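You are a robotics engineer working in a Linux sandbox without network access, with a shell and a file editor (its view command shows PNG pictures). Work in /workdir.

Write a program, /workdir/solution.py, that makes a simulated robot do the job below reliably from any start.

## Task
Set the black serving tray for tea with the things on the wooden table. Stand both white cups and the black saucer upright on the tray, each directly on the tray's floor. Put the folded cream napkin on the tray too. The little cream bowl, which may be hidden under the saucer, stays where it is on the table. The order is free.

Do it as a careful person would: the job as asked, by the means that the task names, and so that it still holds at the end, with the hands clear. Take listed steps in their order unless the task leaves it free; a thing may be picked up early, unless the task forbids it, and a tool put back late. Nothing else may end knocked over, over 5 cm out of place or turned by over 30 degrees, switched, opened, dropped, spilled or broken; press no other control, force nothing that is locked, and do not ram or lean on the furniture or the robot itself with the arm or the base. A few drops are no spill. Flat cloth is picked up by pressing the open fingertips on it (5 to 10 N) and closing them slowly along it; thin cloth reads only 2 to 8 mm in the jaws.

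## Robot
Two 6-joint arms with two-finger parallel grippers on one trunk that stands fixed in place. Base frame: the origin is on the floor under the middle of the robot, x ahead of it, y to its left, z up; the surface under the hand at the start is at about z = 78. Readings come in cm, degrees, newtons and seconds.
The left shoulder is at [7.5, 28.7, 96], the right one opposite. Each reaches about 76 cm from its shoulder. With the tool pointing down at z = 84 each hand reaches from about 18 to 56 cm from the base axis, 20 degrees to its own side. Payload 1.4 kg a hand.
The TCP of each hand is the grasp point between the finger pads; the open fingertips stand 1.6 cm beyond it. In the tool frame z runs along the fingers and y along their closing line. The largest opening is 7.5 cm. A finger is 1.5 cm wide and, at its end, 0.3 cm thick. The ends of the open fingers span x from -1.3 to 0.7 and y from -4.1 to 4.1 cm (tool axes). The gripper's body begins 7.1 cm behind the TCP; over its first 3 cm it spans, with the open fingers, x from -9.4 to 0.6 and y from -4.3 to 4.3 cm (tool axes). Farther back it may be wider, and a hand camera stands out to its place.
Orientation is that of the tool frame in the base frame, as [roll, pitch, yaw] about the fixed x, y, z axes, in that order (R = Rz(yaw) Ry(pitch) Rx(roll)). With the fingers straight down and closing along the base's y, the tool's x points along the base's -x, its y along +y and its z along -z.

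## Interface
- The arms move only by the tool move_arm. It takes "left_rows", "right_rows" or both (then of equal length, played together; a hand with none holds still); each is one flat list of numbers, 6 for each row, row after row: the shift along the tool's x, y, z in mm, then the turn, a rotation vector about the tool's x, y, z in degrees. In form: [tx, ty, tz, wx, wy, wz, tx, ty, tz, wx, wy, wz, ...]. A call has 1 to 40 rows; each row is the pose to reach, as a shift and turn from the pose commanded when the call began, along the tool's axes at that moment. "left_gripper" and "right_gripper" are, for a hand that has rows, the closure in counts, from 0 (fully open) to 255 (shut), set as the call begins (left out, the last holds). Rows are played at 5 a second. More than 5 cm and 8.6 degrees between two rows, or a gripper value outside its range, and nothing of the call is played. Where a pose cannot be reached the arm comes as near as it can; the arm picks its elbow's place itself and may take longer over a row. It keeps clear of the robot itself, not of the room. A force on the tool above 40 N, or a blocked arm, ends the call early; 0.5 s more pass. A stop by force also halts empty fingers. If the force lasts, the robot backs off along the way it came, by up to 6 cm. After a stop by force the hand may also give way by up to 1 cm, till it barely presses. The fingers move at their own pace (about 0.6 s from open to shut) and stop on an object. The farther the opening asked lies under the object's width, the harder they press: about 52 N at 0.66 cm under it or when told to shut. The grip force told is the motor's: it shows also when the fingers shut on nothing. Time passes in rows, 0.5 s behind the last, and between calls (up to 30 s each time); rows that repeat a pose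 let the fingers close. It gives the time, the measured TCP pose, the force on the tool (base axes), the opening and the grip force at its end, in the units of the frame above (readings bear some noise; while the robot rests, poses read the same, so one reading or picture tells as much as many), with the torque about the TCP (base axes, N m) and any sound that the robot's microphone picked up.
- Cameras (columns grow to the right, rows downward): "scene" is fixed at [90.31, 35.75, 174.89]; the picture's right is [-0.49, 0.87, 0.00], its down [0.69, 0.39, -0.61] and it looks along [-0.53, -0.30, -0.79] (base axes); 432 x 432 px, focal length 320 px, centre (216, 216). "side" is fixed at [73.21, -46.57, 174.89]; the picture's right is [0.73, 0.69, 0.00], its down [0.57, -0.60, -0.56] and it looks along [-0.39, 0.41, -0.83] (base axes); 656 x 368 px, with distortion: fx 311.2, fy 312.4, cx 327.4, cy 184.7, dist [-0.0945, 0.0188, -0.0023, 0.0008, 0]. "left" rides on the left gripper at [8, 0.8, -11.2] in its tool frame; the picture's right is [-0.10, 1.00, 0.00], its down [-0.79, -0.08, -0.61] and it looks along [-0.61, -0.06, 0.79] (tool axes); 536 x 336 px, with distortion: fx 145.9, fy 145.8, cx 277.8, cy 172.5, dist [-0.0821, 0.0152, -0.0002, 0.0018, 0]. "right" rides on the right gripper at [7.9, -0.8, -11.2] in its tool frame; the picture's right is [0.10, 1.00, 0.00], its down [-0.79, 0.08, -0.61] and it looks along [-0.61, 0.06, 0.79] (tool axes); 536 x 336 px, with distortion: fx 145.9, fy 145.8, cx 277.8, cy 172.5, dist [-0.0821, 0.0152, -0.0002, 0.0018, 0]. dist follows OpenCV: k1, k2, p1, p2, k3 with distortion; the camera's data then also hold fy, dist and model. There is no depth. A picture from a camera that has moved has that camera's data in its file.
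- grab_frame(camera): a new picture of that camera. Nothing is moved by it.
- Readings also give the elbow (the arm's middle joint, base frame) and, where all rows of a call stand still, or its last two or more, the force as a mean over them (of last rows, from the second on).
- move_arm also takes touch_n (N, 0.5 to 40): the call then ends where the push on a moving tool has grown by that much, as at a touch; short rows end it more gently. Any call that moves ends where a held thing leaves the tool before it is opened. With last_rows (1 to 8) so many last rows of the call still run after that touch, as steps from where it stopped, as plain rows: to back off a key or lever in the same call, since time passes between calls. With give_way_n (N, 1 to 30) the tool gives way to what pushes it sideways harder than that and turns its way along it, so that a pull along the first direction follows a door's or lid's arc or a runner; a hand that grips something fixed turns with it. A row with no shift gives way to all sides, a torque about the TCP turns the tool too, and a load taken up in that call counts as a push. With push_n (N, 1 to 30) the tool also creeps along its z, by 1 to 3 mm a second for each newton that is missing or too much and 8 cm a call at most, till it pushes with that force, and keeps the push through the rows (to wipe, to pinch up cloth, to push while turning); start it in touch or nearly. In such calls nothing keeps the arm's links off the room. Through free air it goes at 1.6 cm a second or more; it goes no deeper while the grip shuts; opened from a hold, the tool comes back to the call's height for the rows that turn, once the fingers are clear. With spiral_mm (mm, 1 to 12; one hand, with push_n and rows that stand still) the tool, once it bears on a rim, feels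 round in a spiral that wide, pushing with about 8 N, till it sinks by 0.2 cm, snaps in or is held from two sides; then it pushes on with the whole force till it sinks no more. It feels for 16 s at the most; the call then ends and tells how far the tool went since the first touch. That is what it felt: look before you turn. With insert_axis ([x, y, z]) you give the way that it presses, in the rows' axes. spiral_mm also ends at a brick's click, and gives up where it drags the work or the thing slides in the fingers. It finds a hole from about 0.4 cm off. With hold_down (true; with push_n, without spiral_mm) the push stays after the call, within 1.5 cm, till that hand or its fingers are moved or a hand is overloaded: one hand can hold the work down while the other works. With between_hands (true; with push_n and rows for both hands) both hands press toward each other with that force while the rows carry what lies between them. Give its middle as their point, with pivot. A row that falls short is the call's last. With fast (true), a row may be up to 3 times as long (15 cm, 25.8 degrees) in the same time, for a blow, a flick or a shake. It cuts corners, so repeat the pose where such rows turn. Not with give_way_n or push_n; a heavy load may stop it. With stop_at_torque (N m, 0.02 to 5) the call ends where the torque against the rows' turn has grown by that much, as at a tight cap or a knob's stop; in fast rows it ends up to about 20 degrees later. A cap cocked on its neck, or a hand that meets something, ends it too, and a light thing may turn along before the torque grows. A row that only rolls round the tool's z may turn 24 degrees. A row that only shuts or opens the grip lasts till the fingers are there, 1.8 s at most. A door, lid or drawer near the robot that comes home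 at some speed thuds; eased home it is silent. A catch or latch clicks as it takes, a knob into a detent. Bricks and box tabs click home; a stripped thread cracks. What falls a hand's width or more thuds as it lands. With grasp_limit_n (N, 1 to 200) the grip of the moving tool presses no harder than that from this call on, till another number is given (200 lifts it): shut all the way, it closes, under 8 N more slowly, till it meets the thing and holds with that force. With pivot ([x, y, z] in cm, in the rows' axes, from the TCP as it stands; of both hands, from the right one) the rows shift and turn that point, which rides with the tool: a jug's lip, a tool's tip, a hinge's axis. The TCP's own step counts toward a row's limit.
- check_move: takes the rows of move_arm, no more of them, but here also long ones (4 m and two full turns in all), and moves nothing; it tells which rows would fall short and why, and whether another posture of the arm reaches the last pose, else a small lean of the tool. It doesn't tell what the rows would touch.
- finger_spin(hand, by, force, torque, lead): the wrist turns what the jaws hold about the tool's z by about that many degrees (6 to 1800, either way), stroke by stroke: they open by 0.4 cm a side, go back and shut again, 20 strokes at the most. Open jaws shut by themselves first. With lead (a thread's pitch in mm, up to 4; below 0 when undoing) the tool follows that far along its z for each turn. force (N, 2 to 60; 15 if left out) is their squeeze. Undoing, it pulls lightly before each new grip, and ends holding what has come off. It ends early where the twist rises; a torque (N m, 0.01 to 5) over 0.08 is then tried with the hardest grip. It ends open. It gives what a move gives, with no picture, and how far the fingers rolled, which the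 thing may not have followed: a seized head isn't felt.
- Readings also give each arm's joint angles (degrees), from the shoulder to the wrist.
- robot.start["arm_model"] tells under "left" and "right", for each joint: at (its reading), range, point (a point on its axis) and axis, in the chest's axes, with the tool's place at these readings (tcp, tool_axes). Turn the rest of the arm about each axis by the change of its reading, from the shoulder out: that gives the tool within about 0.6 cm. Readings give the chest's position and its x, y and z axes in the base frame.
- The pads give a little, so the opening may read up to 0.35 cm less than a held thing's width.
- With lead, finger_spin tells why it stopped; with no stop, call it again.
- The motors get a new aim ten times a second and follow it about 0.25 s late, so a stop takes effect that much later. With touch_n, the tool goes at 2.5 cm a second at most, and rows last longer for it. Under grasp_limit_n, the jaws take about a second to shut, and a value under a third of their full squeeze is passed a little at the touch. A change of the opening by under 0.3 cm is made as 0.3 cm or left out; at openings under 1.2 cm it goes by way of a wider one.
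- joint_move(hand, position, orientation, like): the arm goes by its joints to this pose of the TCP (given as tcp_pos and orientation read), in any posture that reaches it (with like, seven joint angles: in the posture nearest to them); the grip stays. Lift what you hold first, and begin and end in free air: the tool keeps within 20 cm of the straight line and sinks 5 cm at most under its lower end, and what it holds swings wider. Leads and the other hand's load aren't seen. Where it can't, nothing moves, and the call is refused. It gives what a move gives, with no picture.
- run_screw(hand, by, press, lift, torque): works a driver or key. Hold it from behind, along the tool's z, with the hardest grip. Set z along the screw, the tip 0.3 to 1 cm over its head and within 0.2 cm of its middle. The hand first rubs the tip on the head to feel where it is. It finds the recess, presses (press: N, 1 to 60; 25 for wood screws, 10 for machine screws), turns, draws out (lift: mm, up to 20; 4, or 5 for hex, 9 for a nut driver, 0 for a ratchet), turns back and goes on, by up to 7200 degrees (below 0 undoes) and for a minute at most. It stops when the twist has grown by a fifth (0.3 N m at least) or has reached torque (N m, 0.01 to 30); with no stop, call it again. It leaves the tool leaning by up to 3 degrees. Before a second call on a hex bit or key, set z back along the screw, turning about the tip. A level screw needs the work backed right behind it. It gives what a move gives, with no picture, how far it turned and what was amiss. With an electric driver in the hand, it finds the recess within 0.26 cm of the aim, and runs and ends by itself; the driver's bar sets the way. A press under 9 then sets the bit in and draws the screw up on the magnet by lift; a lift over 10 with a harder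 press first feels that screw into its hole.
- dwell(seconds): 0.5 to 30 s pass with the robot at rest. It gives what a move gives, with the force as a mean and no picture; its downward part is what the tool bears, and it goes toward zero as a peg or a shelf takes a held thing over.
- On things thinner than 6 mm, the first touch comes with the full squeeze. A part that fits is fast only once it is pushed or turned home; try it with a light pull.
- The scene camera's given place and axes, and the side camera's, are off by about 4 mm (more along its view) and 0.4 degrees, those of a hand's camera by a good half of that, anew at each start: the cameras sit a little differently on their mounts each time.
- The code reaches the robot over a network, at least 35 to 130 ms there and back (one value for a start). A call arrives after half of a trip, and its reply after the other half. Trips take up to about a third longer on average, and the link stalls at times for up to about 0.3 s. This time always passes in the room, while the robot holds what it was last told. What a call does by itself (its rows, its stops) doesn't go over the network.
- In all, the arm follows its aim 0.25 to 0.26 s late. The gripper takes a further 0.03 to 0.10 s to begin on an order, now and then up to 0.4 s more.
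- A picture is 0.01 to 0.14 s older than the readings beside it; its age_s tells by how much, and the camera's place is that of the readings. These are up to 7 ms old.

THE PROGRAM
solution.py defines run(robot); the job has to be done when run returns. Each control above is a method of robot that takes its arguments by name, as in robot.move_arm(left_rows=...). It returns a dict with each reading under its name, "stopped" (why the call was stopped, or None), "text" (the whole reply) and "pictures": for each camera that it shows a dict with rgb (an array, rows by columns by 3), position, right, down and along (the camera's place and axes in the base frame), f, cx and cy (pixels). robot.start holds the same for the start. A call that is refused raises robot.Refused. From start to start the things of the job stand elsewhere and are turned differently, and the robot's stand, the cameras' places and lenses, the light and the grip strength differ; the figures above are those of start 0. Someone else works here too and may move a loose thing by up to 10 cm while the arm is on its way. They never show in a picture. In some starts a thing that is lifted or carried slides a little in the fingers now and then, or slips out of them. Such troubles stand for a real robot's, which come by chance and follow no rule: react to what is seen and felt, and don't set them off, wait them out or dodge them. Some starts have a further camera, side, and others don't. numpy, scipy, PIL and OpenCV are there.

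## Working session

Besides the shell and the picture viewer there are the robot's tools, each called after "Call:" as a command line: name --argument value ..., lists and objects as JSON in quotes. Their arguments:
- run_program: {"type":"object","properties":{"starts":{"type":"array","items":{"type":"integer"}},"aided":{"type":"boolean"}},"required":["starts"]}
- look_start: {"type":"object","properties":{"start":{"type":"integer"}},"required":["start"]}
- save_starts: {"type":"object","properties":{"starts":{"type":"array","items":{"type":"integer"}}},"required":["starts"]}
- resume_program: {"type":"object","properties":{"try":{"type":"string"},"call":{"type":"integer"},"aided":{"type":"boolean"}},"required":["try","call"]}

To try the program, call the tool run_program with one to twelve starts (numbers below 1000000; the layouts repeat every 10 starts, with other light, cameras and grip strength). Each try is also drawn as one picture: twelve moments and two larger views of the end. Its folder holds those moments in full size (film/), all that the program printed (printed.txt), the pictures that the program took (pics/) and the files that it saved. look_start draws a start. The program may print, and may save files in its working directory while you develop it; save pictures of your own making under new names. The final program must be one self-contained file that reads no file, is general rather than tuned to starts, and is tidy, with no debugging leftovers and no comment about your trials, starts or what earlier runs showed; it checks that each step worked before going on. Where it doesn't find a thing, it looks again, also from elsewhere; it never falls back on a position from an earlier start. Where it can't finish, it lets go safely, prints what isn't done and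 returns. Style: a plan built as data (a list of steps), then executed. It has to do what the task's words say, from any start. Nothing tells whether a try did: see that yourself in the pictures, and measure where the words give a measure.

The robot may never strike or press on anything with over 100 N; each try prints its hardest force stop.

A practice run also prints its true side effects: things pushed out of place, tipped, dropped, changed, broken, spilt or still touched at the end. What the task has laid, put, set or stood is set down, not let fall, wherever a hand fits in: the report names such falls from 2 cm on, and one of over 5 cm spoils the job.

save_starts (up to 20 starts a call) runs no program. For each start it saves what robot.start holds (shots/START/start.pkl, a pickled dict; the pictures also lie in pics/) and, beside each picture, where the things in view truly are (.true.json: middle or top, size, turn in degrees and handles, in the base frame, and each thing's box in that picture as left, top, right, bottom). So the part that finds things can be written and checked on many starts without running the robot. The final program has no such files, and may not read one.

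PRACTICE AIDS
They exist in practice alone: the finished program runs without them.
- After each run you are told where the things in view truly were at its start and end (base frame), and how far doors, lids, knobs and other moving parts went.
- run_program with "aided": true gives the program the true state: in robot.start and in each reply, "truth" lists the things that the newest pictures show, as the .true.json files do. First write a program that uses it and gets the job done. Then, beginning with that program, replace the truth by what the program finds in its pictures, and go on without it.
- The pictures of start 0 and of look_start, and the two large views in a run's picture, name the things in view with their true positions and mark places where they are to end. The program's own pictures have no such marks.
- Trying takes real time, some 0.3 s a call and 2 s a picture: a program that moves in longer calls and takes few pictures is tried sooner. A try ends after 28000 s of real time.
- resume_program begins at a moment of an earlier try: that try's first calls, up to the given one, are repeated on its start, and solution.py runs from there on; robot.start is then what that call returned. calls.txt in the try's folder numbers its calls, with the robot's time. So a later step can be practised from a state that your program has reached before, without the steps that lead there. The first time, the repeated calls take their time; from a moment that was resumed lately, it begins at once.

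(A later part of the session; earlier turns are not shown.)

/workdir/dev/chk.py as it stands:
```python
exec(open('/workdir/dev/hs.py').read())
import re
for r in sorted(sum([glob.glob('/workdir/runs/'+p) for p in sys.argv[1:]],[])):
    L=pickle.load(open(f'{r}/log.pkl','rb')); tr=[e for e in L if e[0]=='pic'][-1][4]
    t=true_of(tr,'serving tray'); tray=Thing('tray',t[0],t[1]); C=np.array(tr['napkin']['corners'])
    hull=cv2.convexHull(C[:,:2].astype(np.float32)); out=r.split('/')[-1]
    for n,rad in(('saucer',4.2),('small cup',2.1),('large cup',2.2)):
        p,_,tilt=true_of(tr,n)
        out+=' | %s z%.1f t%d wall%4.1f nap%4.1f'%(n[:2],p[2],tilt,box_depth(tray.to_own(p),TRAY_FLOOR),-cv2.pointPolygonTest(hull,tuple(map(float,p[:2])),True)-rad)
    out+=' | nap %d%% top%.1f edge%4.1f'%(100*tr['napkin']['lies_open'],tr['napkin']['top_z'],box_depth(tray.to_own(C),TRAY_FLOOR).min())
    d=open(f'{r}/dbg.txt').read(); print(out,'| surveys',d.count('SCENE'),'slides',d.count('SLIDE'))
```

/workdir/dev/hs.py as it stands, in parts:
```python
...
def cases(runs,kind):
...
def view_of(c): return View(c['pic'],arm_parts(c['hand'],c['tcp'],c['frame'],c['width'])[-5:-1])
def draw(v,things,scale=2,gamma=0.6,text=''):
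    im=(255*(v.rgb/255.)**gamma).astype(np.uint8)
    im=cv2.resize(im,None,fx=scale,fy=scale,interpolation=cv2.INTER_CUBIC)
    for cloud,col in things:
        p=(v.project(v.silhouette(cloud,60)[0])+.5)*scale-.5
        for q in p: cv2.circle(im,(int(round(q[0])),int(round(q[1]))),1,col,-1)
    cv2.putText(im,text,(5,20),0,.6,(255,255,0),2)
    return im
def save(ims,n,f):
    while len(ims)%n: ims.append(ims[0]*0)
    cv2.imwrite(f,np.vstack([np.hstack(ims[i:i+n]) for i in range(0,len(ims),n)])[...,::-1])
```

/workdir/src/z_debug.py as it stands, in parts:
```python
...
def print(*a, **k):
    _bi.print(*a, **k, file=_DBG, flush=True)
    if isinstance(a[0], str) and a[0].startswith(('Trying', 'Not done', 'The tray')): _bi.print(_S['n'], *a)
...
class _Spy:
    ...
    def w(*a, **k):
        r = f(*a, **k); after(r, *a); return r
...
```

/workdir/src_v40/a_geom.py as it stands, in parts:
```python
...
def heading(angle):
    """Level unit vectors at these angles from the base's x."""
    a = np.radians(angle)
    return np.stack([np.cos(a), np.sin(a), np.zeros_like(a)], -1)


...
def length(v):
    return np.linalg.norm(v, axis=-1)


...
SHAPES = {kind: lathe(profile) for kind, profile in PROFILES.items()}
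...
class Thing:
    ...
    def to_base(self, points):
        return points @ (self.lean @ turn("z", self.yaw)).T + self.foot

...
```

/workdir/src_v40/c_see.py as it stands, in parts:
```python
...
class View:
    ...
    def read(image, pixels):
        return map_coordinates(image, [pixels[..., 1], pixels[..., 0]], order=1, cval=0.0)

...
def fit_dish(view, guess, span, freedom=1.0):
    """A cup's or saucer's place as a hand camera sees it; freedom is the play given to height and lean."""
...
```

```bash
cd /workdir/dev; export OMP_NUM_THREADS=1 OPENBLAS_NUM_THREADS=1; python3 chk.py '040_*'; cd ..; for s in 231 233 239 240; do echo == $s; grep -B7 -A4 "Trying" runs/040_start$s/dbg.txt | cut -c1-290; done
```

```text
040_start230 | sa z78.3 t0 wall 7.3 nap 3.4 | sm z78.3 t0 wall 6.5 nap 4.4 | la z78.3 t0 wall 4.4 nap 1.9 | nap 25% top80.8 edge 1.5 | surveys 6 slides 1
040_start231 | sa z78.3 t0 wall 8.0 nap 2.9 | sm z78.3 t0 wall 5.9 nap 4.1 | la z78.3 t0 wall 5.4 nap 8.0 | nap 24% top81.2 edge-0.7 | surveys 7 slides 1
040_start232 | sa z78.3 t0 wall 8.5 nap 4.6 | sm z78.3 t0 wall 5.4 nap 6.7 | la z78.3 t0 wall 6.7 nap 4.7 | nap 26% top79.8 edge-0.4 | surveys 5 slides 0
040_start233 | sa z78.3 t0 wall 8.2 nap 4.6 | sm z78.3 t0 wall 4.9 nap 5.7 | la z78.3 t0 wall 6.1 nap 4.8 | nap 24% top80.8 edge 1.1 | surveys 9 slides 1
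040_start234 | sa z78.3 t0 wall 7.6 nap 2.7 | sm z78.3 t0 wall 6.0 nap 6.0 | la z78.3 t0 wall 3.4 nap 3.7 | nap 23% top81.2 edge 2.1 | surveys 6 slides 1
040_start235 | sa z78.3 t0 wall 8.2 nap 5.1 | sm z78.3 t0 wall 5.5 nap 5.8 | la z78.3 t0 wall 7.8 nap 5.2 | nap 24% top80.5 edge 0.7 | surveys 7 slides 2
040_start236 | sa z78.3 t0 wall 7.4 nap 4.5 | sm z78.3 t0 wall 6.5 nap 5.5 | la z78.3 t0 wall 5.4 nap 4.5 | nap 26% top80.9 edge 1.6 | surveys 7 slides 2
040_start237 | sa z78.3 t0 wall 8.3 nap 6.9 | sm z78.3 t0 wall 5.0 nap15.4 | la z78.3 t0 wall 5.7 nap 3.3 | nap 25% top80.2 edge-0.4 | surveys 6 slides 1
040_start238 | sa z78.3 t0 wall 8.1 nap 4.5 | sm z78.3 t0 wall 6.8 nap 5.3 | la z78.3 t0 wall 5.5 nap 4.0 | nap 26% top80.6 edge-0.0 | surveys 6 slides 1
040_start239 | sa z78.3 t0 wall 8.5 nap 5.8 | sm z78.3 t0 wall 5.4 nap14.8 | la z78.3 t0 wall 5.3 nap 3.5 | nap 25% top80.4 edge-0.1 | surveys 7 slides 1
040_start240 | sa z78.3 t0 wall 7.3 nap 3.5 | sm z78.3 t0 wall 6.3 nap 7.6 | la z78.3 t0 wall 2.9 nap 2.0 | nap 22% top82.1 edge 1.2 | surveys 8 slides 1
040_start241 | sa z78.3 t0 wall 8.4 nap 5.0 | sm z78.3 t0 wall 5.3 nap 0.9 | la z78.3 t0 wall 3.8 nap12.2 | nap 24% top81.0 edge 2.4 | surveys 5 slides 0
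== 231
    8 DISH [ 48.3 -40.1  81. ] e[ 0.3 -0.1 -0. ] [ 0.8 -2.8] q0.67 s0.90
9 r move<pick_dish t28 [ 43.7 -34.6  82.9] el134 Fz 1.8 w 3.5 
10 r grip<pick_dish t31 [ 44.  -34.7  83. ] el133 Fz 1.1 w 0.68  [saucer [ 48.2 -39.9  81.  -88.    2. ]] [tasting bowl [ 48.1 -40.   78.1 -90.    2. ]]
    CARRY top 6.0
11 r move<bring_dish t33 [ 43.3 -34.5  85.4] el133 Fz -4.6 w 0.65  [saucer [ 47.7 -39.5  82.6 -85.    8. ]] [tasting bowl [ 48. -40.  78. -90.   0.]]
12 r move<bring_dish t34 [ 44.  -34.5  86.2] el132 Fz -3.5 w 0.65  [saucer [ 48.5 -39.5  83.6 -85.    7. ]]
13 r bring_dish<set_dish t38 [ 43.9 -16.1  86.3] el104 Fz 0.7 w 0.0  [saucer [ 51.2 -26.3  79.4 -84.   21. ]] stopped in row 11 (right hand): the held thing left the tool; the commanded pose is now the measured one
Trying to stand the saucer on the tray: the right arm stopped: stopped in row 11 (right hand): the held thing left the tool; the commanded pose is now the measured one.
14 r grip<let_go t39 [ 43.9 -16.2  86.3] el104 Fz -0.1 w 2.41 
15 r move<let_go t41 [ 40.9 -13.7  88.6] el100 Fz -2.1 w 2.41 
16 r move<rise t42 [ 40.9 -13.8  92.1] el97 Fz -2.1 w 2.41 
17 r swing<travel t49 [ 19.3 -46.   98. ] el114 Fz 1.6 w 2.41 
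== 233
    TRANSFER left tilt 48 [-0.2  4.3  4.9] 312.0 312.0
71 l swing<travel t206 [47.5 30.3 92. ] el105 Fz -1.0 w 4.39 
72 l move<travel t207 [47.5 30.2 90.9] el107 Fz 1.9 w 4.39 
    73 PLUMB [-1.1  2. ]
    73 DISH [44.9 26.7 77.6] e[ 0.9 -0.2 -0.4] y-2 [ 0.6 -1.7] q0.64 s1.00
74 l move<pick_dish t209 [47.5 29.4 87.6] el113 Fz 1.4 w 4.39 
    75 DISH [44.2 26.6 78. ] e[ 0.2 -0.3  0. ] y-2 [0.4 3.3] q0.31 s1.00
Trying to stand the first cup on the tray: the hand does not see the cup where it was.
76 l move<rise t211 [47.8 29.4 92.2] el107 Fz -2.1 w 4.39 
77 l swing<travel t217 [19.5 46.1 98.2] el114 Fz 0.8 w 4.39 
79 | SCENE | tray[50.5 -3.6 78. ] e[ 0.   0.1 -0. ] y0 | saucer[58.6 -8.6 78.3] e[ 0.   0.1 -0. ] | napkin[43.7  2.2 78.3] e[-0.4  0.6] h[9.2 5.7] y9 | bowl[ 52.8 -40.1  78. ] e[-0.2 -0.1  0. ] | cup[44.5 27.2 78. ] e[ 0.4  0.3 -0. ] y-2 | cup[ 26.7 -32.4  78. ] e[-0.3  0.1  0. ] y-2
    ARRANGE cup[60.4  4.8] cup[ 41.  -10.7] gap 1.7
--
    ARRANGE cup[60.9  4.9] gap 2.0
    TRANSFER left tilt 40 [-0.2 -4.3  4.9] 24.0 312.0
100 l swing<travel t273 [46.1 23.3 91.6] el108 Fz -0.3 w 4.39 
    101 PLUMB [-0.2  0.5]
    101 DISH [45.1 26.8 77.6] e[ 1.  -0.1 -0.4] y-2 [-0.  -0.6] q0.61 s1.00
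102 l move<pick_dish t275 [46.5 23.  87.7] el114 Fz 1.6 w 4.39  [small cup [  50.2   28.7   78.  -142.     0. ]]
    103 DISH [44.2 28.2 78.8] e[-5.9 -0.5  0.8] y-3 [ 2.  -4.6] q0.14 s0.94
Trying to stand the second cup on the tray: the hand does not see the cup where it was.
104 l move<rise t277 [46.6 22.9 92.1] el108 Fz -3.0 w 4.39 
105 l swing<travel t281 [19.4 46.  98.2] el114 Fz 2.2 w 4.39 
107 | SCENE | tray[50.5 -3.7 78. ] e[0. 0. 0.] y1 | saucer[58.7 -8.6 78.3] e[0.1 0.1 0. ] | napkin[43.7  2.3 78.3] e[-0.3  0.6] h[9.3 5.7] y8 | bowl[ 52.8 -40.1  78. ] e[-0.2 -0.1 -0. ] | cup[50.6 29.  78. ] e[0.4 0.3 0. ] y2 | cup[ 41.8 -10.9  78.3] e[-0.   0.2 -0. ] y-2
    ARRANGE cup[60.5  4.8] gap 1.8
    ARRANGE cup[60.5  4.8] gap 1.8
    TRANSFER left tilt 48 [-0.2  4.3  4.9] 312.0 312.0
108 l swing<travel t294 [53.6 32.  91.9] el85 Fz -0.1 w 4.39 
    109 PLUMB [-0.9  2.3]
    109 DISH [51.  28.6 77.6] e[ 0.9 -0.2 -0.4] y2 [ 1.  -1.7] q0.60 s1.00
110 l move<pick_dish t295 [53.6 31.3 87.7] el94 Fz 2.1 w 4.39 
    111 DISH [50.2 28.3 78.1] e[ 0.  -0.4  0.1] y2 [-0.2  4.6] q0.31 s1.00
Trying to stand the second cup on the tray: the hand does not see the cup where it was.
112 l move<rise t297 [53.8 31.2 92. ] el88 Fz -1.2 w 4.39 
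113 l swing<travel t303 [19.4 46.  98.1] el114 Fz 2.4 w 4.39 
115 | SCENE | tray[50.9 -3.2 78. ] e[ 0.4  0.5 -0. ] y0 | saucer[59.1 -8.6 78.3] e[ 0.5  0.1 -0. ] | napkin[43.8  2.2 78.3] e[-0.3  0.6] h[9.3 5.7] y8 | bowl[ 52.9 -40.1  78. ] e[-0.1 -0.1  0. ] | cup[50.7 29.  78. ] e[0.5 0.3 0. ] y-3 | cup[ 41.8 -10.9  78.3] e[ 0.   0.2 -0. ] y-2
    ARRANGE cup[61.   4.9] gap 2.0
== 239
    7 DISH [ 52.2 -35.3  82.9] e[-0.8 -0.3  1.9] [-0.1  2.6] q0.69 s0.92
8 r move<pick_dish t22 [ 47.  -44.3  87.6] el57 Fz 2.1 w 3.52 
    9 DISH [ 52.2 -36.2  82.3] e[-0.8 -1.2  1.3] [-1.1  4.8] q0.61 s0.89
10 r move<pick_dish t24 [ 48.9 -41.5  84.4] el62 Fz -0.2 w 3.52 
11 r grip<pick_dish t28 [ 48.8 -41.4  84.1] el62 Fz 1.2 w 0.0 
12 r grip<pick_dish t30 [ 48.8 -41.4  84.3] el62 Fz 1.0 w 3.52 
13 r move<pick_dish t32 [ 47.2 -44.7  87.4] el53 Fz 0.0 w 3.52 
Trying to stand the saucer on the tray: the saucer is not in the fingers.
14 r move<rise t34 [ 42.5 -42.8  92. ] el71 Fz -0.6 w 3.52 
15 r swing<travel t38 [ 19.6 -46.2  97.8] el115 Fz 1.8 w 3.52 
17 | SCENE | tray[44.7  0.  78. ] e[ 0.1 -0.8  0. ] y1 | saucer[ 53.7 -34.4  81. ] e[0.6 0.5 0. ] | napkin[ 73.2 -28.6  78. ] e[0.3 0.4] h[10.1  5.5] y67 | bowl[ 53.7 -34.4  78. ] e[0.7 0.6 0. ] | cup[ 28.6 -42.5  78. ] e[ 0.4 -0.1  0. ] y-3 | cup[39.9 40.3 78. ] e[ 0.4 -0.   0. ] y0
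    ARRANGE saucer[48.7  6.4] napkin[ 46.3 -10.2]y369 cup[37.  -1.2] cup[35.5 10.4] gap 1.7
== 240
    77 DISH [41.4 47.7 77.4] e[ 0.1  1.5 -0.6] y1 [2.2 0.8] q0.60 s0.92
78 l move<pick_dish t219 [37.4 48.3 87.5] el102 Fz 1.8 w 4.4 
    79 DISH [41.3 47.5 77.4] e[ 0.   1.3 -0.6] y1 [1.6 1.2] q0.61 s0.88
80 l move<pick_dish t221 [37.2 48.4 82.9] el107 Fz 1.9 w 4.4 
81 l grip<pick_dish t224 [37.5 48.3 82.9] el106 Fz 3.2 w 0.67  [small cup [41.5 46.8 78.  62.   4. ]]
    CARRY top 4.5
82 l move<bring_dish t227 [36.7 48.4 86.1] el103 Fz -1.8 w 0.53  [small cup [40.3 46.5 79.5 56.  10. ]] stopped in row 6 (left hand): the held thing left the tool; the commanded pose is now the measured one
Trying to stand the first cup on the tray: the left arm stopped: stopped in row 6 (left hand): the held thing left the tool; the commanded pose is now the measured one.
83 l touch_down<let_go t233 [36.7 48.4 84.5] el105 Fz 4.4 w 0.53  [small cup [40.3 46.5 78.  56.   9. ]]
84 l grip<let_go t235 [37.  48.5 84.3] el105 Fz 2.6 w 2.44  [small cup [39.9 46.2 78.  56.   0. ]]
85 l move<rise t237 [36.8 48.4 91. ] el95 Fz -2.1 w 2.44 
86 l swing<travel t240 [19.4 46.1 98. ] el114 Fz 0.7 w 2.44 
--
110 r move<pick_dish t302 [ 35.2 -26.8  88.2] el123 Fz 1.4 w 4.4 
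    111 DISH [ 32.5 -30.4  78.5] e[-1.2  0.   0.5] y0 [-0.8  4.1] q0.64 s0.94
112 r move<pick_dish t305 [ 35.  -26.8  83. ] el130 Fz 1.5 w 4.4 
113 r grip<pick_dish t308 [ 35.2 -26.9  83. ] el130 Fz 2.2 w 0.57  [large cup [ 33.1 -30.3  78.  124.    3. ]]
    CARRY top 4.5
114 r move<bring_dish t310 [ 34.9 -26.7  86.6] el126 Fz -3.7 w 0.57  [large cup [ 32.8 -29.9  81.5 124.    2. ]]
115 r bring_dish<set_dish t312 [ 41.2 -22.1  87.1] el114 Fz -0.4 w 0.0  [large cup [ 36.5 -30.3  78.  161.    5. ]] stopped in row 5 (right hand): the held thing left the tool; the commanded pose is now the measured one
Trying to stand the second cup on the tray: the right arm stopped: stopped in row 5 (right hand): the held thing left the tool; the commanded pose is now the measured one.
116 r grip<let_go t314 [ 41.2 -22.1  87.1] el114 Fz -0.6 w 2.39  [large cup [ 36.8 -30.2  78.  160.    0. ]]
117 r move<rise t315 [ 41.1 -22.2  92.2] el107 Fz -1.3 w 2.39 
118 r swing<travel t320 [ 19.4 -46.   98.1] el114 Fz 1.7 w 2.39 
120 | SCENE | tray[44.7 10.9 78. ] e[ 0.2 -0.1 -0. ] y1 | saucer[51.7 15.7 78.3] e[-0.1  0.  -0. ] | napkin[43.1  4.2 78.3] e[-1.2 -0.1] h[8.3 5.2] y172 | bowl[ 52.7 -30.3  78. ] e[-0.3 -0.3 -0. ] | cup[ 36.3 -30.5  78. ] e[-0.4 -0.4 -0. ] y0 | cup[35.9 19.9 78.3] e[-0.2  0.2  0. ] y-3
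```

```bash
cd /workdir/dev; cat t47.py; export OMP_NUM_THREADS=1 OPENBLAS_NUM_THREADS=1; cat > t58.py <<'E'
exec(open('/workdir/dev/hs.py').read())
ims=[]
for r,ns,kind in (('040_start233',(73,75,111),'cup'),('038_start223',(68,),'cup'),('039_start1069',(5,7),'saucer')):
    for c in cases(['/workdir/runs/'+r],kind):
        if c['n'] in ns:
            v=view_of(c); f=fit_dish(v,Thing(kind,c['found']),0.5)
            ims.append(draw(v,[(f.thing.to_base(SHAPES[kind]),(255,0,0))],scale=1,gamma=.8,text='%s %d q%.2f'%(r,c['n'],f.quality)))
save(ims,2,'/workdir/pics/m1.png')
E
python3 t58.py
```

```text
exec(open('/workdir/dev/hs.py').read())
ims=[]
for c in cases(['/workdir/runs/'+sys.argv[1]],sys.argv[2]):
    v=view_of(c); ims.append(draw(v,[(SHAPES[sys.argv[2]]+c['true'],(0,255,0)),(SHAPES[sys.argv[2]]+c['found'],(255,0,0))],scale=1.6,text=str(c['n'])))
save(ims[:6],2,'/workdir/pics/m1.png')
```

View /workdir/pics/m1.png

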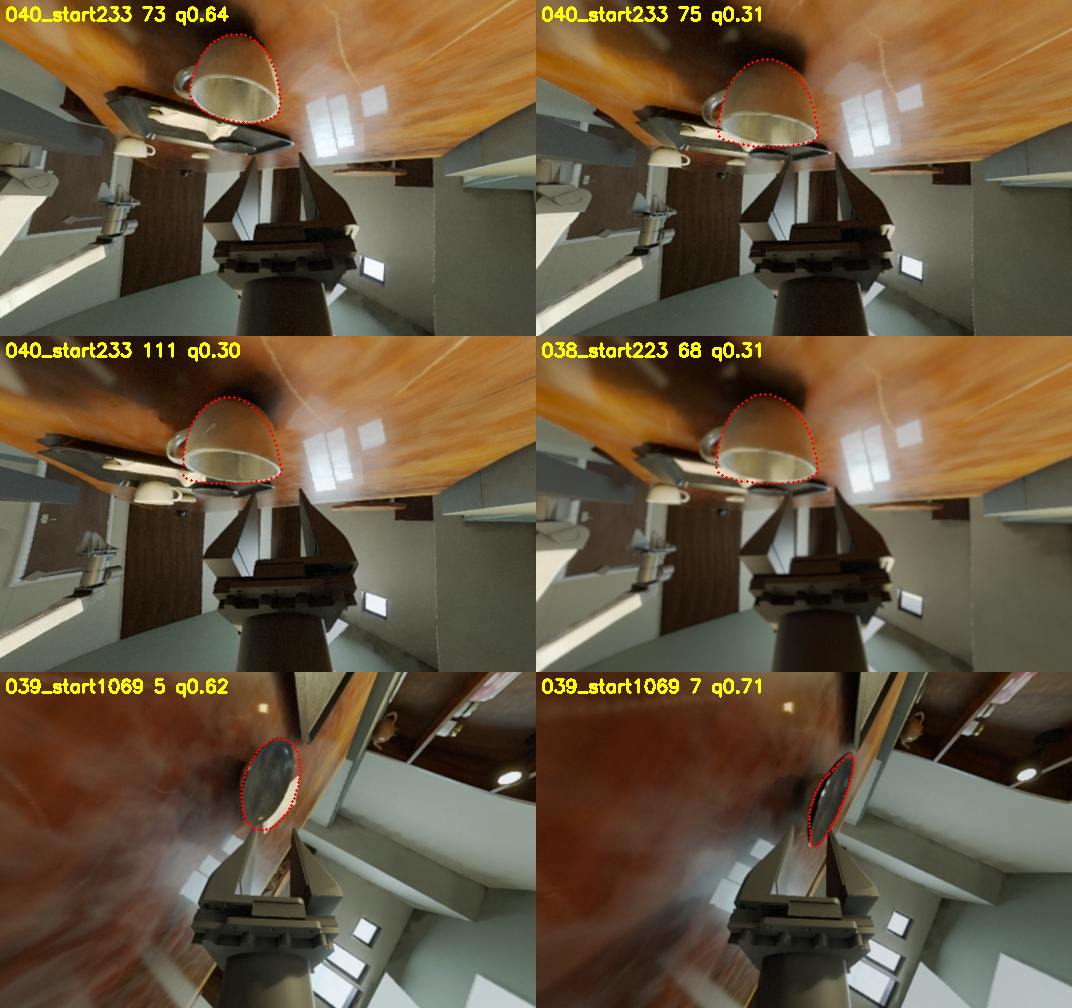

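```bash
cd /workdir/dev; export OMP_NUM_THREADS=1 OPENBLAS_NUM_THREADS=1; cat > t59.py <<'E'
exec(open('/workdir/dev/hs.py').read())
import multiprocessing as mp
def job(r):
    out=[]; prev=None; rng=np.random.default_rng(len(r))
    for c in cases([r],'cup'):
        second=prev is not None and c['n']==prev['n']+2; prev=c
        if not second or c['tilt']>2 or length((c['true']-c['guess'])[:2])>2.6: continue
        v=view_of(c); f=fit_dish(v,Thing('cup',c['guess']),1.4); row=[]
        for d in (2.5,3.5,5,8):
            g=fit_dish(v,Thing('cup',c['guess']+d*heading(rng.uniform(0,360))),1.4)
            row.append((g.quality,length((g.thing.foot-f.thing.foot)[:2]),d))
        out.append((c['run'],c['n'],f.quality,row))
    return out
if __name__=='__main__':
    runs=[r for p in ('021','037','038','039','040') for r in sorted(glob.glob(f'/workdir/runs/{p}_*'))]
    with mp.Pool(2) as p: R=sum(p.map(job,runs,1),[])
    print(len(R),np.sort([r[2] for r in R])[:14])
    for k in range(4):
        W=[r[3][k] for r in R if r[3][k][1]>1.2]; print(k,len(W),np.sort([w[0] for w in W])[::-1][:14])
E
time python3 t59.py
```

```text
128 [0.3  0.3  0.31 0.31 0.46 0.47 0.47 0.48 0.48 0.49 0.49 0.49 0.5  0.51]
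0 13 [0.32 0.24 0.22 0.21 0.2  0.17 0.17 0.17 0.16 0.16 0.13 0.11 0.1 ]
1 55 [0.36 0.34 0.32 0.3  0.28 0.27 0.26 0.26 0.25 0.25 0.23 0.23 0.22 0.22]
2 100 [0.4  0.39 0.34 0.34 0.32 0.32 0.31 0.3  0.28 0.26 0.23 0.23 0.21 0.2 ]
3 128 [0.4  0.34 0.33 0.3  0.3  0.28 0.27 0.27 0.26 0.26 0.26 0.25 0.24 0.24]
real	1m10.904s
user	2m15.082s
sys	0m0.945s
```

```bash
cd /workdir; cat dev/mk.sh; wc -l src/*.py; diff -r src src_v40 && echo same
```

```text
#!/bin/bash
# mk.sh [clean]
cd /workdir/src
if [ "$1" = clean ]; then cat [a-y]_*.py > ../solution.py; else cat [a-z]_*.py > ../solution.py; fi
python3 -c "import ast;ast.parse(open('/workdir/solution.py').read())"; python3 -m pyflakes ../solution.py 2>/dev/null; wc -l ../solution.py
  146 src/a_geom.py
   80 src/b_kin.py
  577 src/c_see.py
  312 src/d_plan.py
  135 src/e_arm.py
  408 src/f_job.py
  104 src/z_debug.py
 1762 total
same
```

```bash
cd /workdir; cat src/f_job.py
```

```text
# ---------------------------------------------------------------- the job

GRIP_FORCE = {"cup": 35, "saucer": 40}
WALL = {"cup": (0.3, 1.3), "saucer": (0.15, 1.2)}            # openings that tell of a held dish
LEAST_QUALITY = {"cup": 0.39, "saucer": 0.52}
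DROOP = {"cup": 0.4, "saucer": 1.1}                          # how far a held dish may sag
LOOKOUTS = [("right", -12), ("right", 25), ("left", -25), ("left", 5)]


class Job:
    def __init__(self, robot):
        self.robot = robot
        self.arms = {hand: Arm(robot, hand) for hand in HANDS}
        self.cameras = [name for name in ("scene", "side") if name in robot.start["pictures"]]
        self.scene = Scene()
        self.tried = []              # the (foot, hand, head) of each pick so far

    # ---- looking

    def fixed_views(self):
        in_the_way = [part for arm in self.arms.values() for part in arm.parts()]
        return [View(self.robot.grab_frame(camera=name)["pictures"][name], in_the_way) for name in self.cameras]

    def survey(self):
        """Reads the scene with the arms out of the way; looks from the hands too if something is missing."""
        for arm in self.arms.values():
            arm.park()
        scene = read_scene(self.fixed_views(), self.scene)
        if scene.missing():
            views = []
            for hand, azimuth in LOOKOUTS:
                arm = self.arms[hand]
                arm.travel(YAW_AXIS[hand] + 36 * heading(azimuth) + 12 * UP, tool_frame(azimuth, 32))
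                views.append(arm.look_level(trust=0.1)[0])
                arm.park()
            scene = read_scene(self.fixed_views() + views, self.scene)
        self.scene = scene

    def borne_out(self, thing):
        """How often a new survey has found a thing at the place that a hand had doubted."""
        return sum(length(other.foot - thing.foot) < 1.5 for other in self.scene.doubted)

    def tolerance(self, thing):
        """How far from its place a hand may see a thing."""
        return 6.0 if self.borne_out(thing) else 3.0

    def doubt(self, thing, words=None):
        self.scene.doubted.append(copy(thing))
        return Trouble(words or f"the hand does not see the {thing.kind} where it was")

    def find_again(self, view, dish, guess, span, freedom=1.0):
        found = fit_dish(view, guess, span, freedom)
        if (found.quality < LEAST_QUALITY[dish.kind] * 0.88 ** self.borne_out(dish) or found.seen < 0.35
                or length((found.thing.foot - dish.foot)[:2]) > self.tolerance(dish)):
            raise self.doubt(dish)
        return found.thing

    def check_napkin(self, arm):
        """Looks from the hand whether the napkin still lies there.

        Returns how far from its place the hand sees it, and the hand's error in lean."""
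        napkin = self.scene.napkin
        view, error = arm.look_level()
        found = fit_outline(view, fit_outline(view, napkin).thing)
        shift = found.thing.foot - napkin.foot
        if found.quality > 0.5 and length(shift) < self.tolerance(napkin):
            return shift, error
        again = best_of([sight(self.fixed_views(), napkin, self.scene.offsets[:len(self.cameras)])], 0.5)
        if length(again.thing.foot - napkin.foot) > 1.5 if again else not self.borne_out(napkin):
            raise self.doubt(napkin)
        return np.zeros(3), error

    def follow_tray(self, views, held):
        """Looks whether the tray has been moved, and moves what is on it along in the scene."""
        scene = self.scene
        found = find_tray([view.without(held) for view in views], scene.tray, scene.offsets[:len(views)])
        if found is None:
            return False
        tray = replace(found.thing, yaw=scene.tray.yaw + wrap(found.thing.yaw - scene.tray.yaw, 180))
        if length(tray.foot - scene.tray.foot) < 1.8 and abs(tray.yaw - scene.tray.yaw) < 5:
            return False
        for thing in self.on_tray():
            thing.foot = tray.to_base(scene.tray.to_own(thing.foot))
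            thing.yaw += tray.yaw - scene.tray.yaw
        scene.tray = tray
        return True

    # ---- what is done

    def on_tray(self):
        return [thing for thing in self.scene.to_set() if self.scene.depth_on_tray(thing.foot) > 0]

    def stands_well(self, thing):
        """Whether a thing is upright on the tray's floor, clear of its walls and of the other things."""
        scene = self.scene
        if thing is None or thing.leans or scene.depth_on_tray(thing.foot) <= 0:
            return False
        others = [t for t in self.on_tray() if t is not thing and thing.kind == "cup"]
        spots = [spot_of(scene, t) for t in others + [thing]]
        return gaps(spots, len(others)).min() > -0.7

    def saucer_done(self):
        return self.stands_well(self.scene.saucer)

    def napkin_done(self):
        return self.stands_well(self.scene.napkin)

    def cups_done(self, count):
        return sum(self.stands_well(cup) for cup in self.scene.cups) >= count

    def layout(self, thing):
        """The place for a thing, the places left for those that come after it, and the least gap."""
        others = [t for t in self.scene.to_set() if t is not thing]
        places, gap = arrange(self.scene, [t for t in others if self.stands_well(t)],
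                              [thing] + [t for t in others if not self.stands_well(t)])
        return places[0], places[1:], gap

    def crowding(self):
        """The thing on the tray, if any, that has to move to leave room for the rest."""
        things = self.scene.to_set()
        staying, moving = [t for t in things if self.stands_well(t)], [t for t in things if not self.stands_well(t)]
        gap = self.layout(moving[0])[2] if staying and moving else 0
        if gap > -0.3:
            return None
        better, thing = max(((self.layout(t)[2], t) for t in staying), key=itemgetter(0))
        return thing if better > gap + 0.7 else None

    def make_room(self):
        thing = self.crowding()
        if thing.kind == "cup":
            self.set_dish([thing])
        else:
            self.slide(thing, self.layout(thing)[0].foot - thing.foot)

    def slide(self, thing, shift):
        """Draws the napkin or the saucer along under the shut fingertips."""
        hand, tip, frame = plan_slide(self.scene, thing, shift)
        arm = self.arms[hand]
        tcp = tip - frame @ FINGERTIPS
        arm.travel(overhead(hand, tcp, frame, tcp[2] + 8), frame, opening=0)
        above = self.check_napkin(arm)[0] + 1.5 * UP if thing.kind == "napkin" else 2.5 * UP
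        arm.move(tcp + above, frame, step=1.0)
        arm.touch_down()
        thing.foot = thing.foot + shift
        arm.move(arm.tcp + shift, step=0.5)
        arm.move(overhead(hand, arm.tcp, frame, arm.tcp[2] + 4), frame, step=0.7)

    # ---- cups and saucer

    def set_saucer(self):
        scene, saucer = self.scene, self.scene.saucer
        if saucer is None:
            raise NoWay("the saucer is not to be seen")
        if scene.can_slide(saucer):
            self.slide(saucer, self.layout(saucer)[0].foot - saucer.foot)
        elif saucer.leans or lies_low(saucer) and not picks(scene, saucer):
            self.slide(saucer, plan_freeing(scene))
        else:
            self.set_dish([saucer])

    def set_cup(self):
        waiting = [cup for cup in self.scene.cups if not self.stands_well(cup)]
        self.set_dish(sorted(waiting, key=lambda cup: (self.borne_out(cup), self.scene.depth_on_tray(cup.foot) < 0)))

    def fresh_picks(self, dish):
        """The ways to pick a dish up, with those made worse that have failed on it where it stands."""
        failed = [(hand, head) for foot, hand, head in self.tried if length(foot - dish.foot) < 2]
        return [(hand, grasp, value - sum(np.exp(-(wrap(HEADS - head) / 30) ** 2) for h, head in failed if h == hand))
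                for hand, grasp, value in picks(self.scene, dish)]

    def set_dish(self, dishes):
        """Brings the first of these dishes that can be brought."""
        obstacle = NoWay("a cup is not to be seen")
        for dish in dishes:
            place, to_come, _ = self.layout(dish)
            try:
                plan = plan_transfer(self.scene, dish, place.foot, to_come, self.fresh_picks(dish))
            except NoWay as trouble:
                obstacle = trouble
                continue
            arm = self.arms[plan.hand]
            self.tried.append((dish.foot, plan.hand, plan.pick_head))
            grasp = self.pick_dish(arm, dish, plan.grasp, plan.pick_head)
            try:
                return self.bring_dish(arm, dish, replace(plan, grasp=grasp), place.foot)
            except Trouble:          # the next survey looks for it under the hand
                dish.foot = np.r_[(arm.tcp - arm.frame @ grasp.frame.T @ grasp.offset)[:2], TABLE_Z]
                raise
        raise obstacle

    def pick_dish(self, arm, dish, grasp, head):
        """Takes a dish where the hand's own camera sees it; returns the grasp as it came out."""
        opening = pick_opening(dish)
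        tcp, frame = grasp.pose(dish.foot, head, dish.lean)
        arm.travel(overhead(arm.hand, tcp + grasp.way_out(head, dish.lean), frame, tcp[2] + 8), frame, opening)
        view = arm.look()
        error = plumb_error(view)
        upright = UPRIGHT if error is None else error.T
        guess = replace(dish, lean=upright @ dish.lean)
        found = self.find_again(view, dish, guess, self.tolerance(dish) + 0.5, 1.6 if dish.leans else 1.0)
        if dish.kind == "cup" and not dish.leans:
            find_handle(dish, [view], [found])
            if abs(wrap(dish.yaw - guess.yaw)) > 25:
                raise self.doubt(dish, "the cup's handle is not where it seemed to be")
        freedom = 1.0 if dish.kind == "cup" else 0.2     # from low down, a saucer's height and lean can't be told
        for _ in range(4):
            before, frame = grasp.pose(found.foot, head, found.lean)
            arm.move(before + grasp.way_out(head, found.lean), frame)
            found = self.find_again(arm.look(), dish, found, 1.4, freedom)
            tcp, frame = grasp.pose(found.foot, head, found.lean)
            if length(tcp - before) < (0.9 if dish.kind == "cup" else 1.6):
                break
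        else:
            raise Trouble(f"the {dish.kind} does not keep still")
        tcp = before + (0.6 if dish.kind == "cup" else 0.3) * (tcp - before)
        if dish.kind == "cup":       # the two cups differ in size, which one camera takes for height
            tcp[2] -= (found.foot[2] - dish.foot[2]) / 2
        tcp[2] += 0.4 * lies_low(dish)
        if dish.kind == "saucer":
            self.scene.handled = dish
        arm.move(tcp, frame, step=0.8, within=0.6)
        arm.grip(0, rows=8, force=GRIP_FORCE[dish.kind])
        try:
            self.check_hold(arm, dish.kind)
        except Trouble:
            arm.grip(opening, rows=6)
            arm.move(arm.tcp + grasp.way_out(head, found.lean), step=0.7)
            raise
        spin = turn("z", head)
        if dish.leans:               # the carrying turns it upright
            dish.foot, dish.lean = np.r_[(arm.tcp - spin @ grasp.offset)[:2], TABLE_Z], UPRIGHT
            arm.move(arm.tcp + 2.5 * UP, step=0.8)
            return replace(grasp, frame=spin.T @ upright @ spin @ grasp.frame)
        dish.foot = np.r_[found.foot[:2], dish.foot[2]]
        offset = np.r_[grasp.offset[:2], arm.tcp[2] - dish.foot[2]]
        return replace(grasp, frame=spin.T @ frame, offset=offset)

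    def bring_dish(self, arm, dish, plan, foot):
        grasp, origin = plan.grasp, dish.foot
        tcp, frame = grasp.pose(origin, plan.pick_head)
        load = SHAPES[dish.kind] + origin
        if dish.kind == "cup":
            load = np.r_[load, dish.to_base(HANDLE - 0.5 * UP)]
        load, tcp = (load - DROOP[dish.kind] * UP - tcp) @ frame, arm.tcp
        for _ in range(3):
            goal = grasp.pose(foot, plan.place_head)
            path = carry_path(arm.hand, (tcp, frame), goal, load, self.scene.solids(dish))
            arm.move(*path[0], step=0.8, within=0.6)
            self.check_hold(arm, dish.kind)
            arm.follow(path[1:] + path[-1:])
            self.check_hold(arm, dish.kind)
            tcp, frame = path[-1]
            views = self.fixed_views()
            if foot is origin or not self.follow_tray(views, arm.tcp + load @ arm.frame.T):
                break
            try:
                place, to_come, _ = self.layout(dish)
                held = [(arm.hand, grasp, np.where(HEADS == plan.pick_head, 0, NO_WAY))]
                foot, plan = place.foot, plan_transfer(self.scene, dish, place.foot, to_come, held)
            except NoWay:
                foot, plan = origin, replace(plan, place_head=plan.pick_head)
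        held = arm.tcp - grasp.pose(0, plan.place_head)[0]
        error = 0 if foot is origin else held_error(views, self.scene.offsets, dish.kind, held)
        self.release_dish(arm, grasp, foot - error, plan.place_head)
        dish.foot = foot

    @staticmethod
    def check_hold(arm, kind):
        least, most = WALL[kind]
        if not least < arm.reading("width") < most:
            raise Trouble(f"the {kind} is not in the fingers")

    @staticmethod
    def release_dish(arm, grasp, foot, head):
        tcp, frame = grasp.pose(foot, head)
        slant = frame[:, 2] * (1, 1, 0)                  # a slanted hand creeps forward as it presses
        arm.move(tcp + 2.0 * UP - 1.1 * length(slant) * slant, frame, step=0.8, within=0.45)
        arm.touch_down()
        arm.grip(RELEASE_OPENING[grasp.kind], rows=6)
        arm.move(arm.tcp + grasp.way_out(head), frame, step=0.7)

    # ---- the napkin

    def set_napkin(self):
        scene, napkin = self.scene, self.scene.napkin
        if napkin is None:
            raise NoWay("the napkin is not to be seen")
        if scene.can_slide(napkin):
            self.slide(napkin, self.layout(napkin)[0].foot - napkin.foot)
            return
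        arm = self.arms[napkin_hand(scene)]
        shift = plan_drag(scene, arm.hand)
        if shift.any():
            self.slide(napkin, shift)
            return
        place = self.layout(napkin)[0]
        self.pinch_napkin(arm)
        self.lay_napkin(arm, place)

    def pinch_napkin(self, arm):
        _, tips, frames = pinch_merit(self.scene, arm.hand, self.scene.napkin, np.zeros((1, 3)))
        wanted = frame = frames[0]
        tcp = pinching(tips[0], wanted)
        arm.travel(overhead(arm.hand, tcp, frame, tcp[2] + 8), frame, opening=7.5)
        shift, error = self.check_napkin(arm)
        tcp, errors = tcp + shift, [error]
        for height in (2.5, 0):
            known = [error for error in errors if error is not None]
            frame = known[-1].T @ wanted if known else wanted
            arm.move(tcp + height * UP, frame, step=0.8)
            if height:
                errors.append(arm.look_level()[1])
        arm.press_until(7.0, tries=7)
        for opening in (6.0, 4.5, 3.0, 1.5):
            arm.grip(opening, rows=2)
            arm.press_until(5.0, tries=2)
        arm.grip(0, rows=6)
        arm.press(-6)
        if arm.reading("width") < 0.15:
            raise Trouble("the fingers caught no cloth")
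        tail = heading(np.degrees(np.arctan2(wanted[1, 1], wanted[0, 1])))
        arm.move(overhead(arm.hand, tcp + 3 * tail, wanted, tcp[2] + 7, 12), wanted, step=0.7)
        arm.move(overhead(arm.hand, tcp + 8 * tail, wanted, TABLE_Z + NAPKIN_HANG + 4.5, 12), wanted, step=1.0)
        if arm.reading("width") < 0.1:
            raise Trouble("the napkin slipped out")

    def lay_napkin(self, arm, place):
        for _ in range(3):
            way = heading(place.yaw)
            wanted = tool_frame(place.yaw + 90, lay_merit(self.scene, arm.hand, place.foot[None], place.yaw)[1][0])
            tcp = pinching(place.foot + (NAPKIN[0] - PINCH_FROM_END - 1.0) * way, wanted)
            arm.swing(overhead(arm.hand, tcp - 14.5 * way, wanted, TABLE_Z + NAPKIN_HANG + 4.5, 0), wanted)
            if not self.follow_tray(self.fixed_views(), arm.tcp + lathe([(6, 0), (6, -NAPKIN_HANG)], 8)):
                break
            place = self.layout(self.scene.napkin)[0]
        error = arm.look_level()[1]
        frame = wanted if error is None else error.T @ wanted
        poses, last = [], (arm.tcp, arm.frame)
        for back, height in ((14, 14), (9, 8.5), (4, 4), (0, 1.4), (0, 0.5)):
            poses += steps_between(last, (tcp - back * way + height * UP, frame), 0.9)
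            last = poses[-1]
        arm.follow(poses + [last] * 2)
        for opening in (1.5, 3.0, 4.5, 6.0, 7.5):        # opening under pressure smooths the pinch out
            arm.press_until(3.0, tries=2)
            arm.grip(opening, rows=3)
        arm.press(-4)
        arm.move(overhead(arm.hand, arm.tcp, frame, arm.tcp[2] + 5), frame, step=0.7)
        self.scene.napkin = place

    def let_go(self):
        """Sets down whatever a hand still holds, opens it, and draws it out from under the saucer."""
        for arm in self.arms.values():
            if arm.reading("width") > 1.4:
                continue
            with suppress(Trouble, self.robot.Refused):
                if arm.reading("width") > 0.1:
                    arm.touch_down(rows=30)
            with suppress(Trouble, self.robot.Refused):
                arm.grip(2.4)
                if abs(arm.frame[2, 1]) > 0.6:
                    arm.move(arm.tcp - 4.5 * arm.frame[:, 2], step=0.7)


@dataclass
class Step:
    words: str
    act: object
    done: object
    tries: int


PLAN = [
    Step("make room on the tray", Job.make_room, lambda job: job.crowding() is None, tries=3),
    Step("stand the saucer on the tray", Job.set_saucer, Job.saucer_done, tries=8),
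    Step("lay the napkin on the tray", Job.set_napkin, Job.napkin_done, tries=10),
    Step("stand the first cup on the tray", Job.set_cup, lambda job: job.cups_done(1), tries=7),
    Step("stand the second cup on the tray", Job.set_cup, lambda job: job.cups_done(2), tries=7),
]


def run(robot):
    job = Job(robot)
    tries_left = {step.words: step.tries for step in PLAN}
    put_off = dict.fromkeys(tries_left, 0)
    undone = PLAN
    for _ in range(sum(tries_left.values()) + 1):
        step = None
        try:
            job.survey()
            undone = [step for step in PLAN if not (job.scene.tray and step.done(job))]
            step = min((s for s in undone if tries_left[s.words]), key=lambda s: put_off[s.words], default=None)
            if step is None:
                break
            tries_left[step.words] -= 1
            if job.scene.tray is None:
                raise NoWay("the tray is not to be seen")
            step.act(job)
        except (Trouble, robot.Refused) as trouble:
            print(f"Trying to {step.words if step else 'look at the table'}: {trouble}.")
            if isinstance(trouble, NoWay):
                put_off[step.words] += 1
            job.let_go()
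    for step in undone:
        print(f"Not done: {step.words}.")
    if not undone:
        print("The tray is set.")
```

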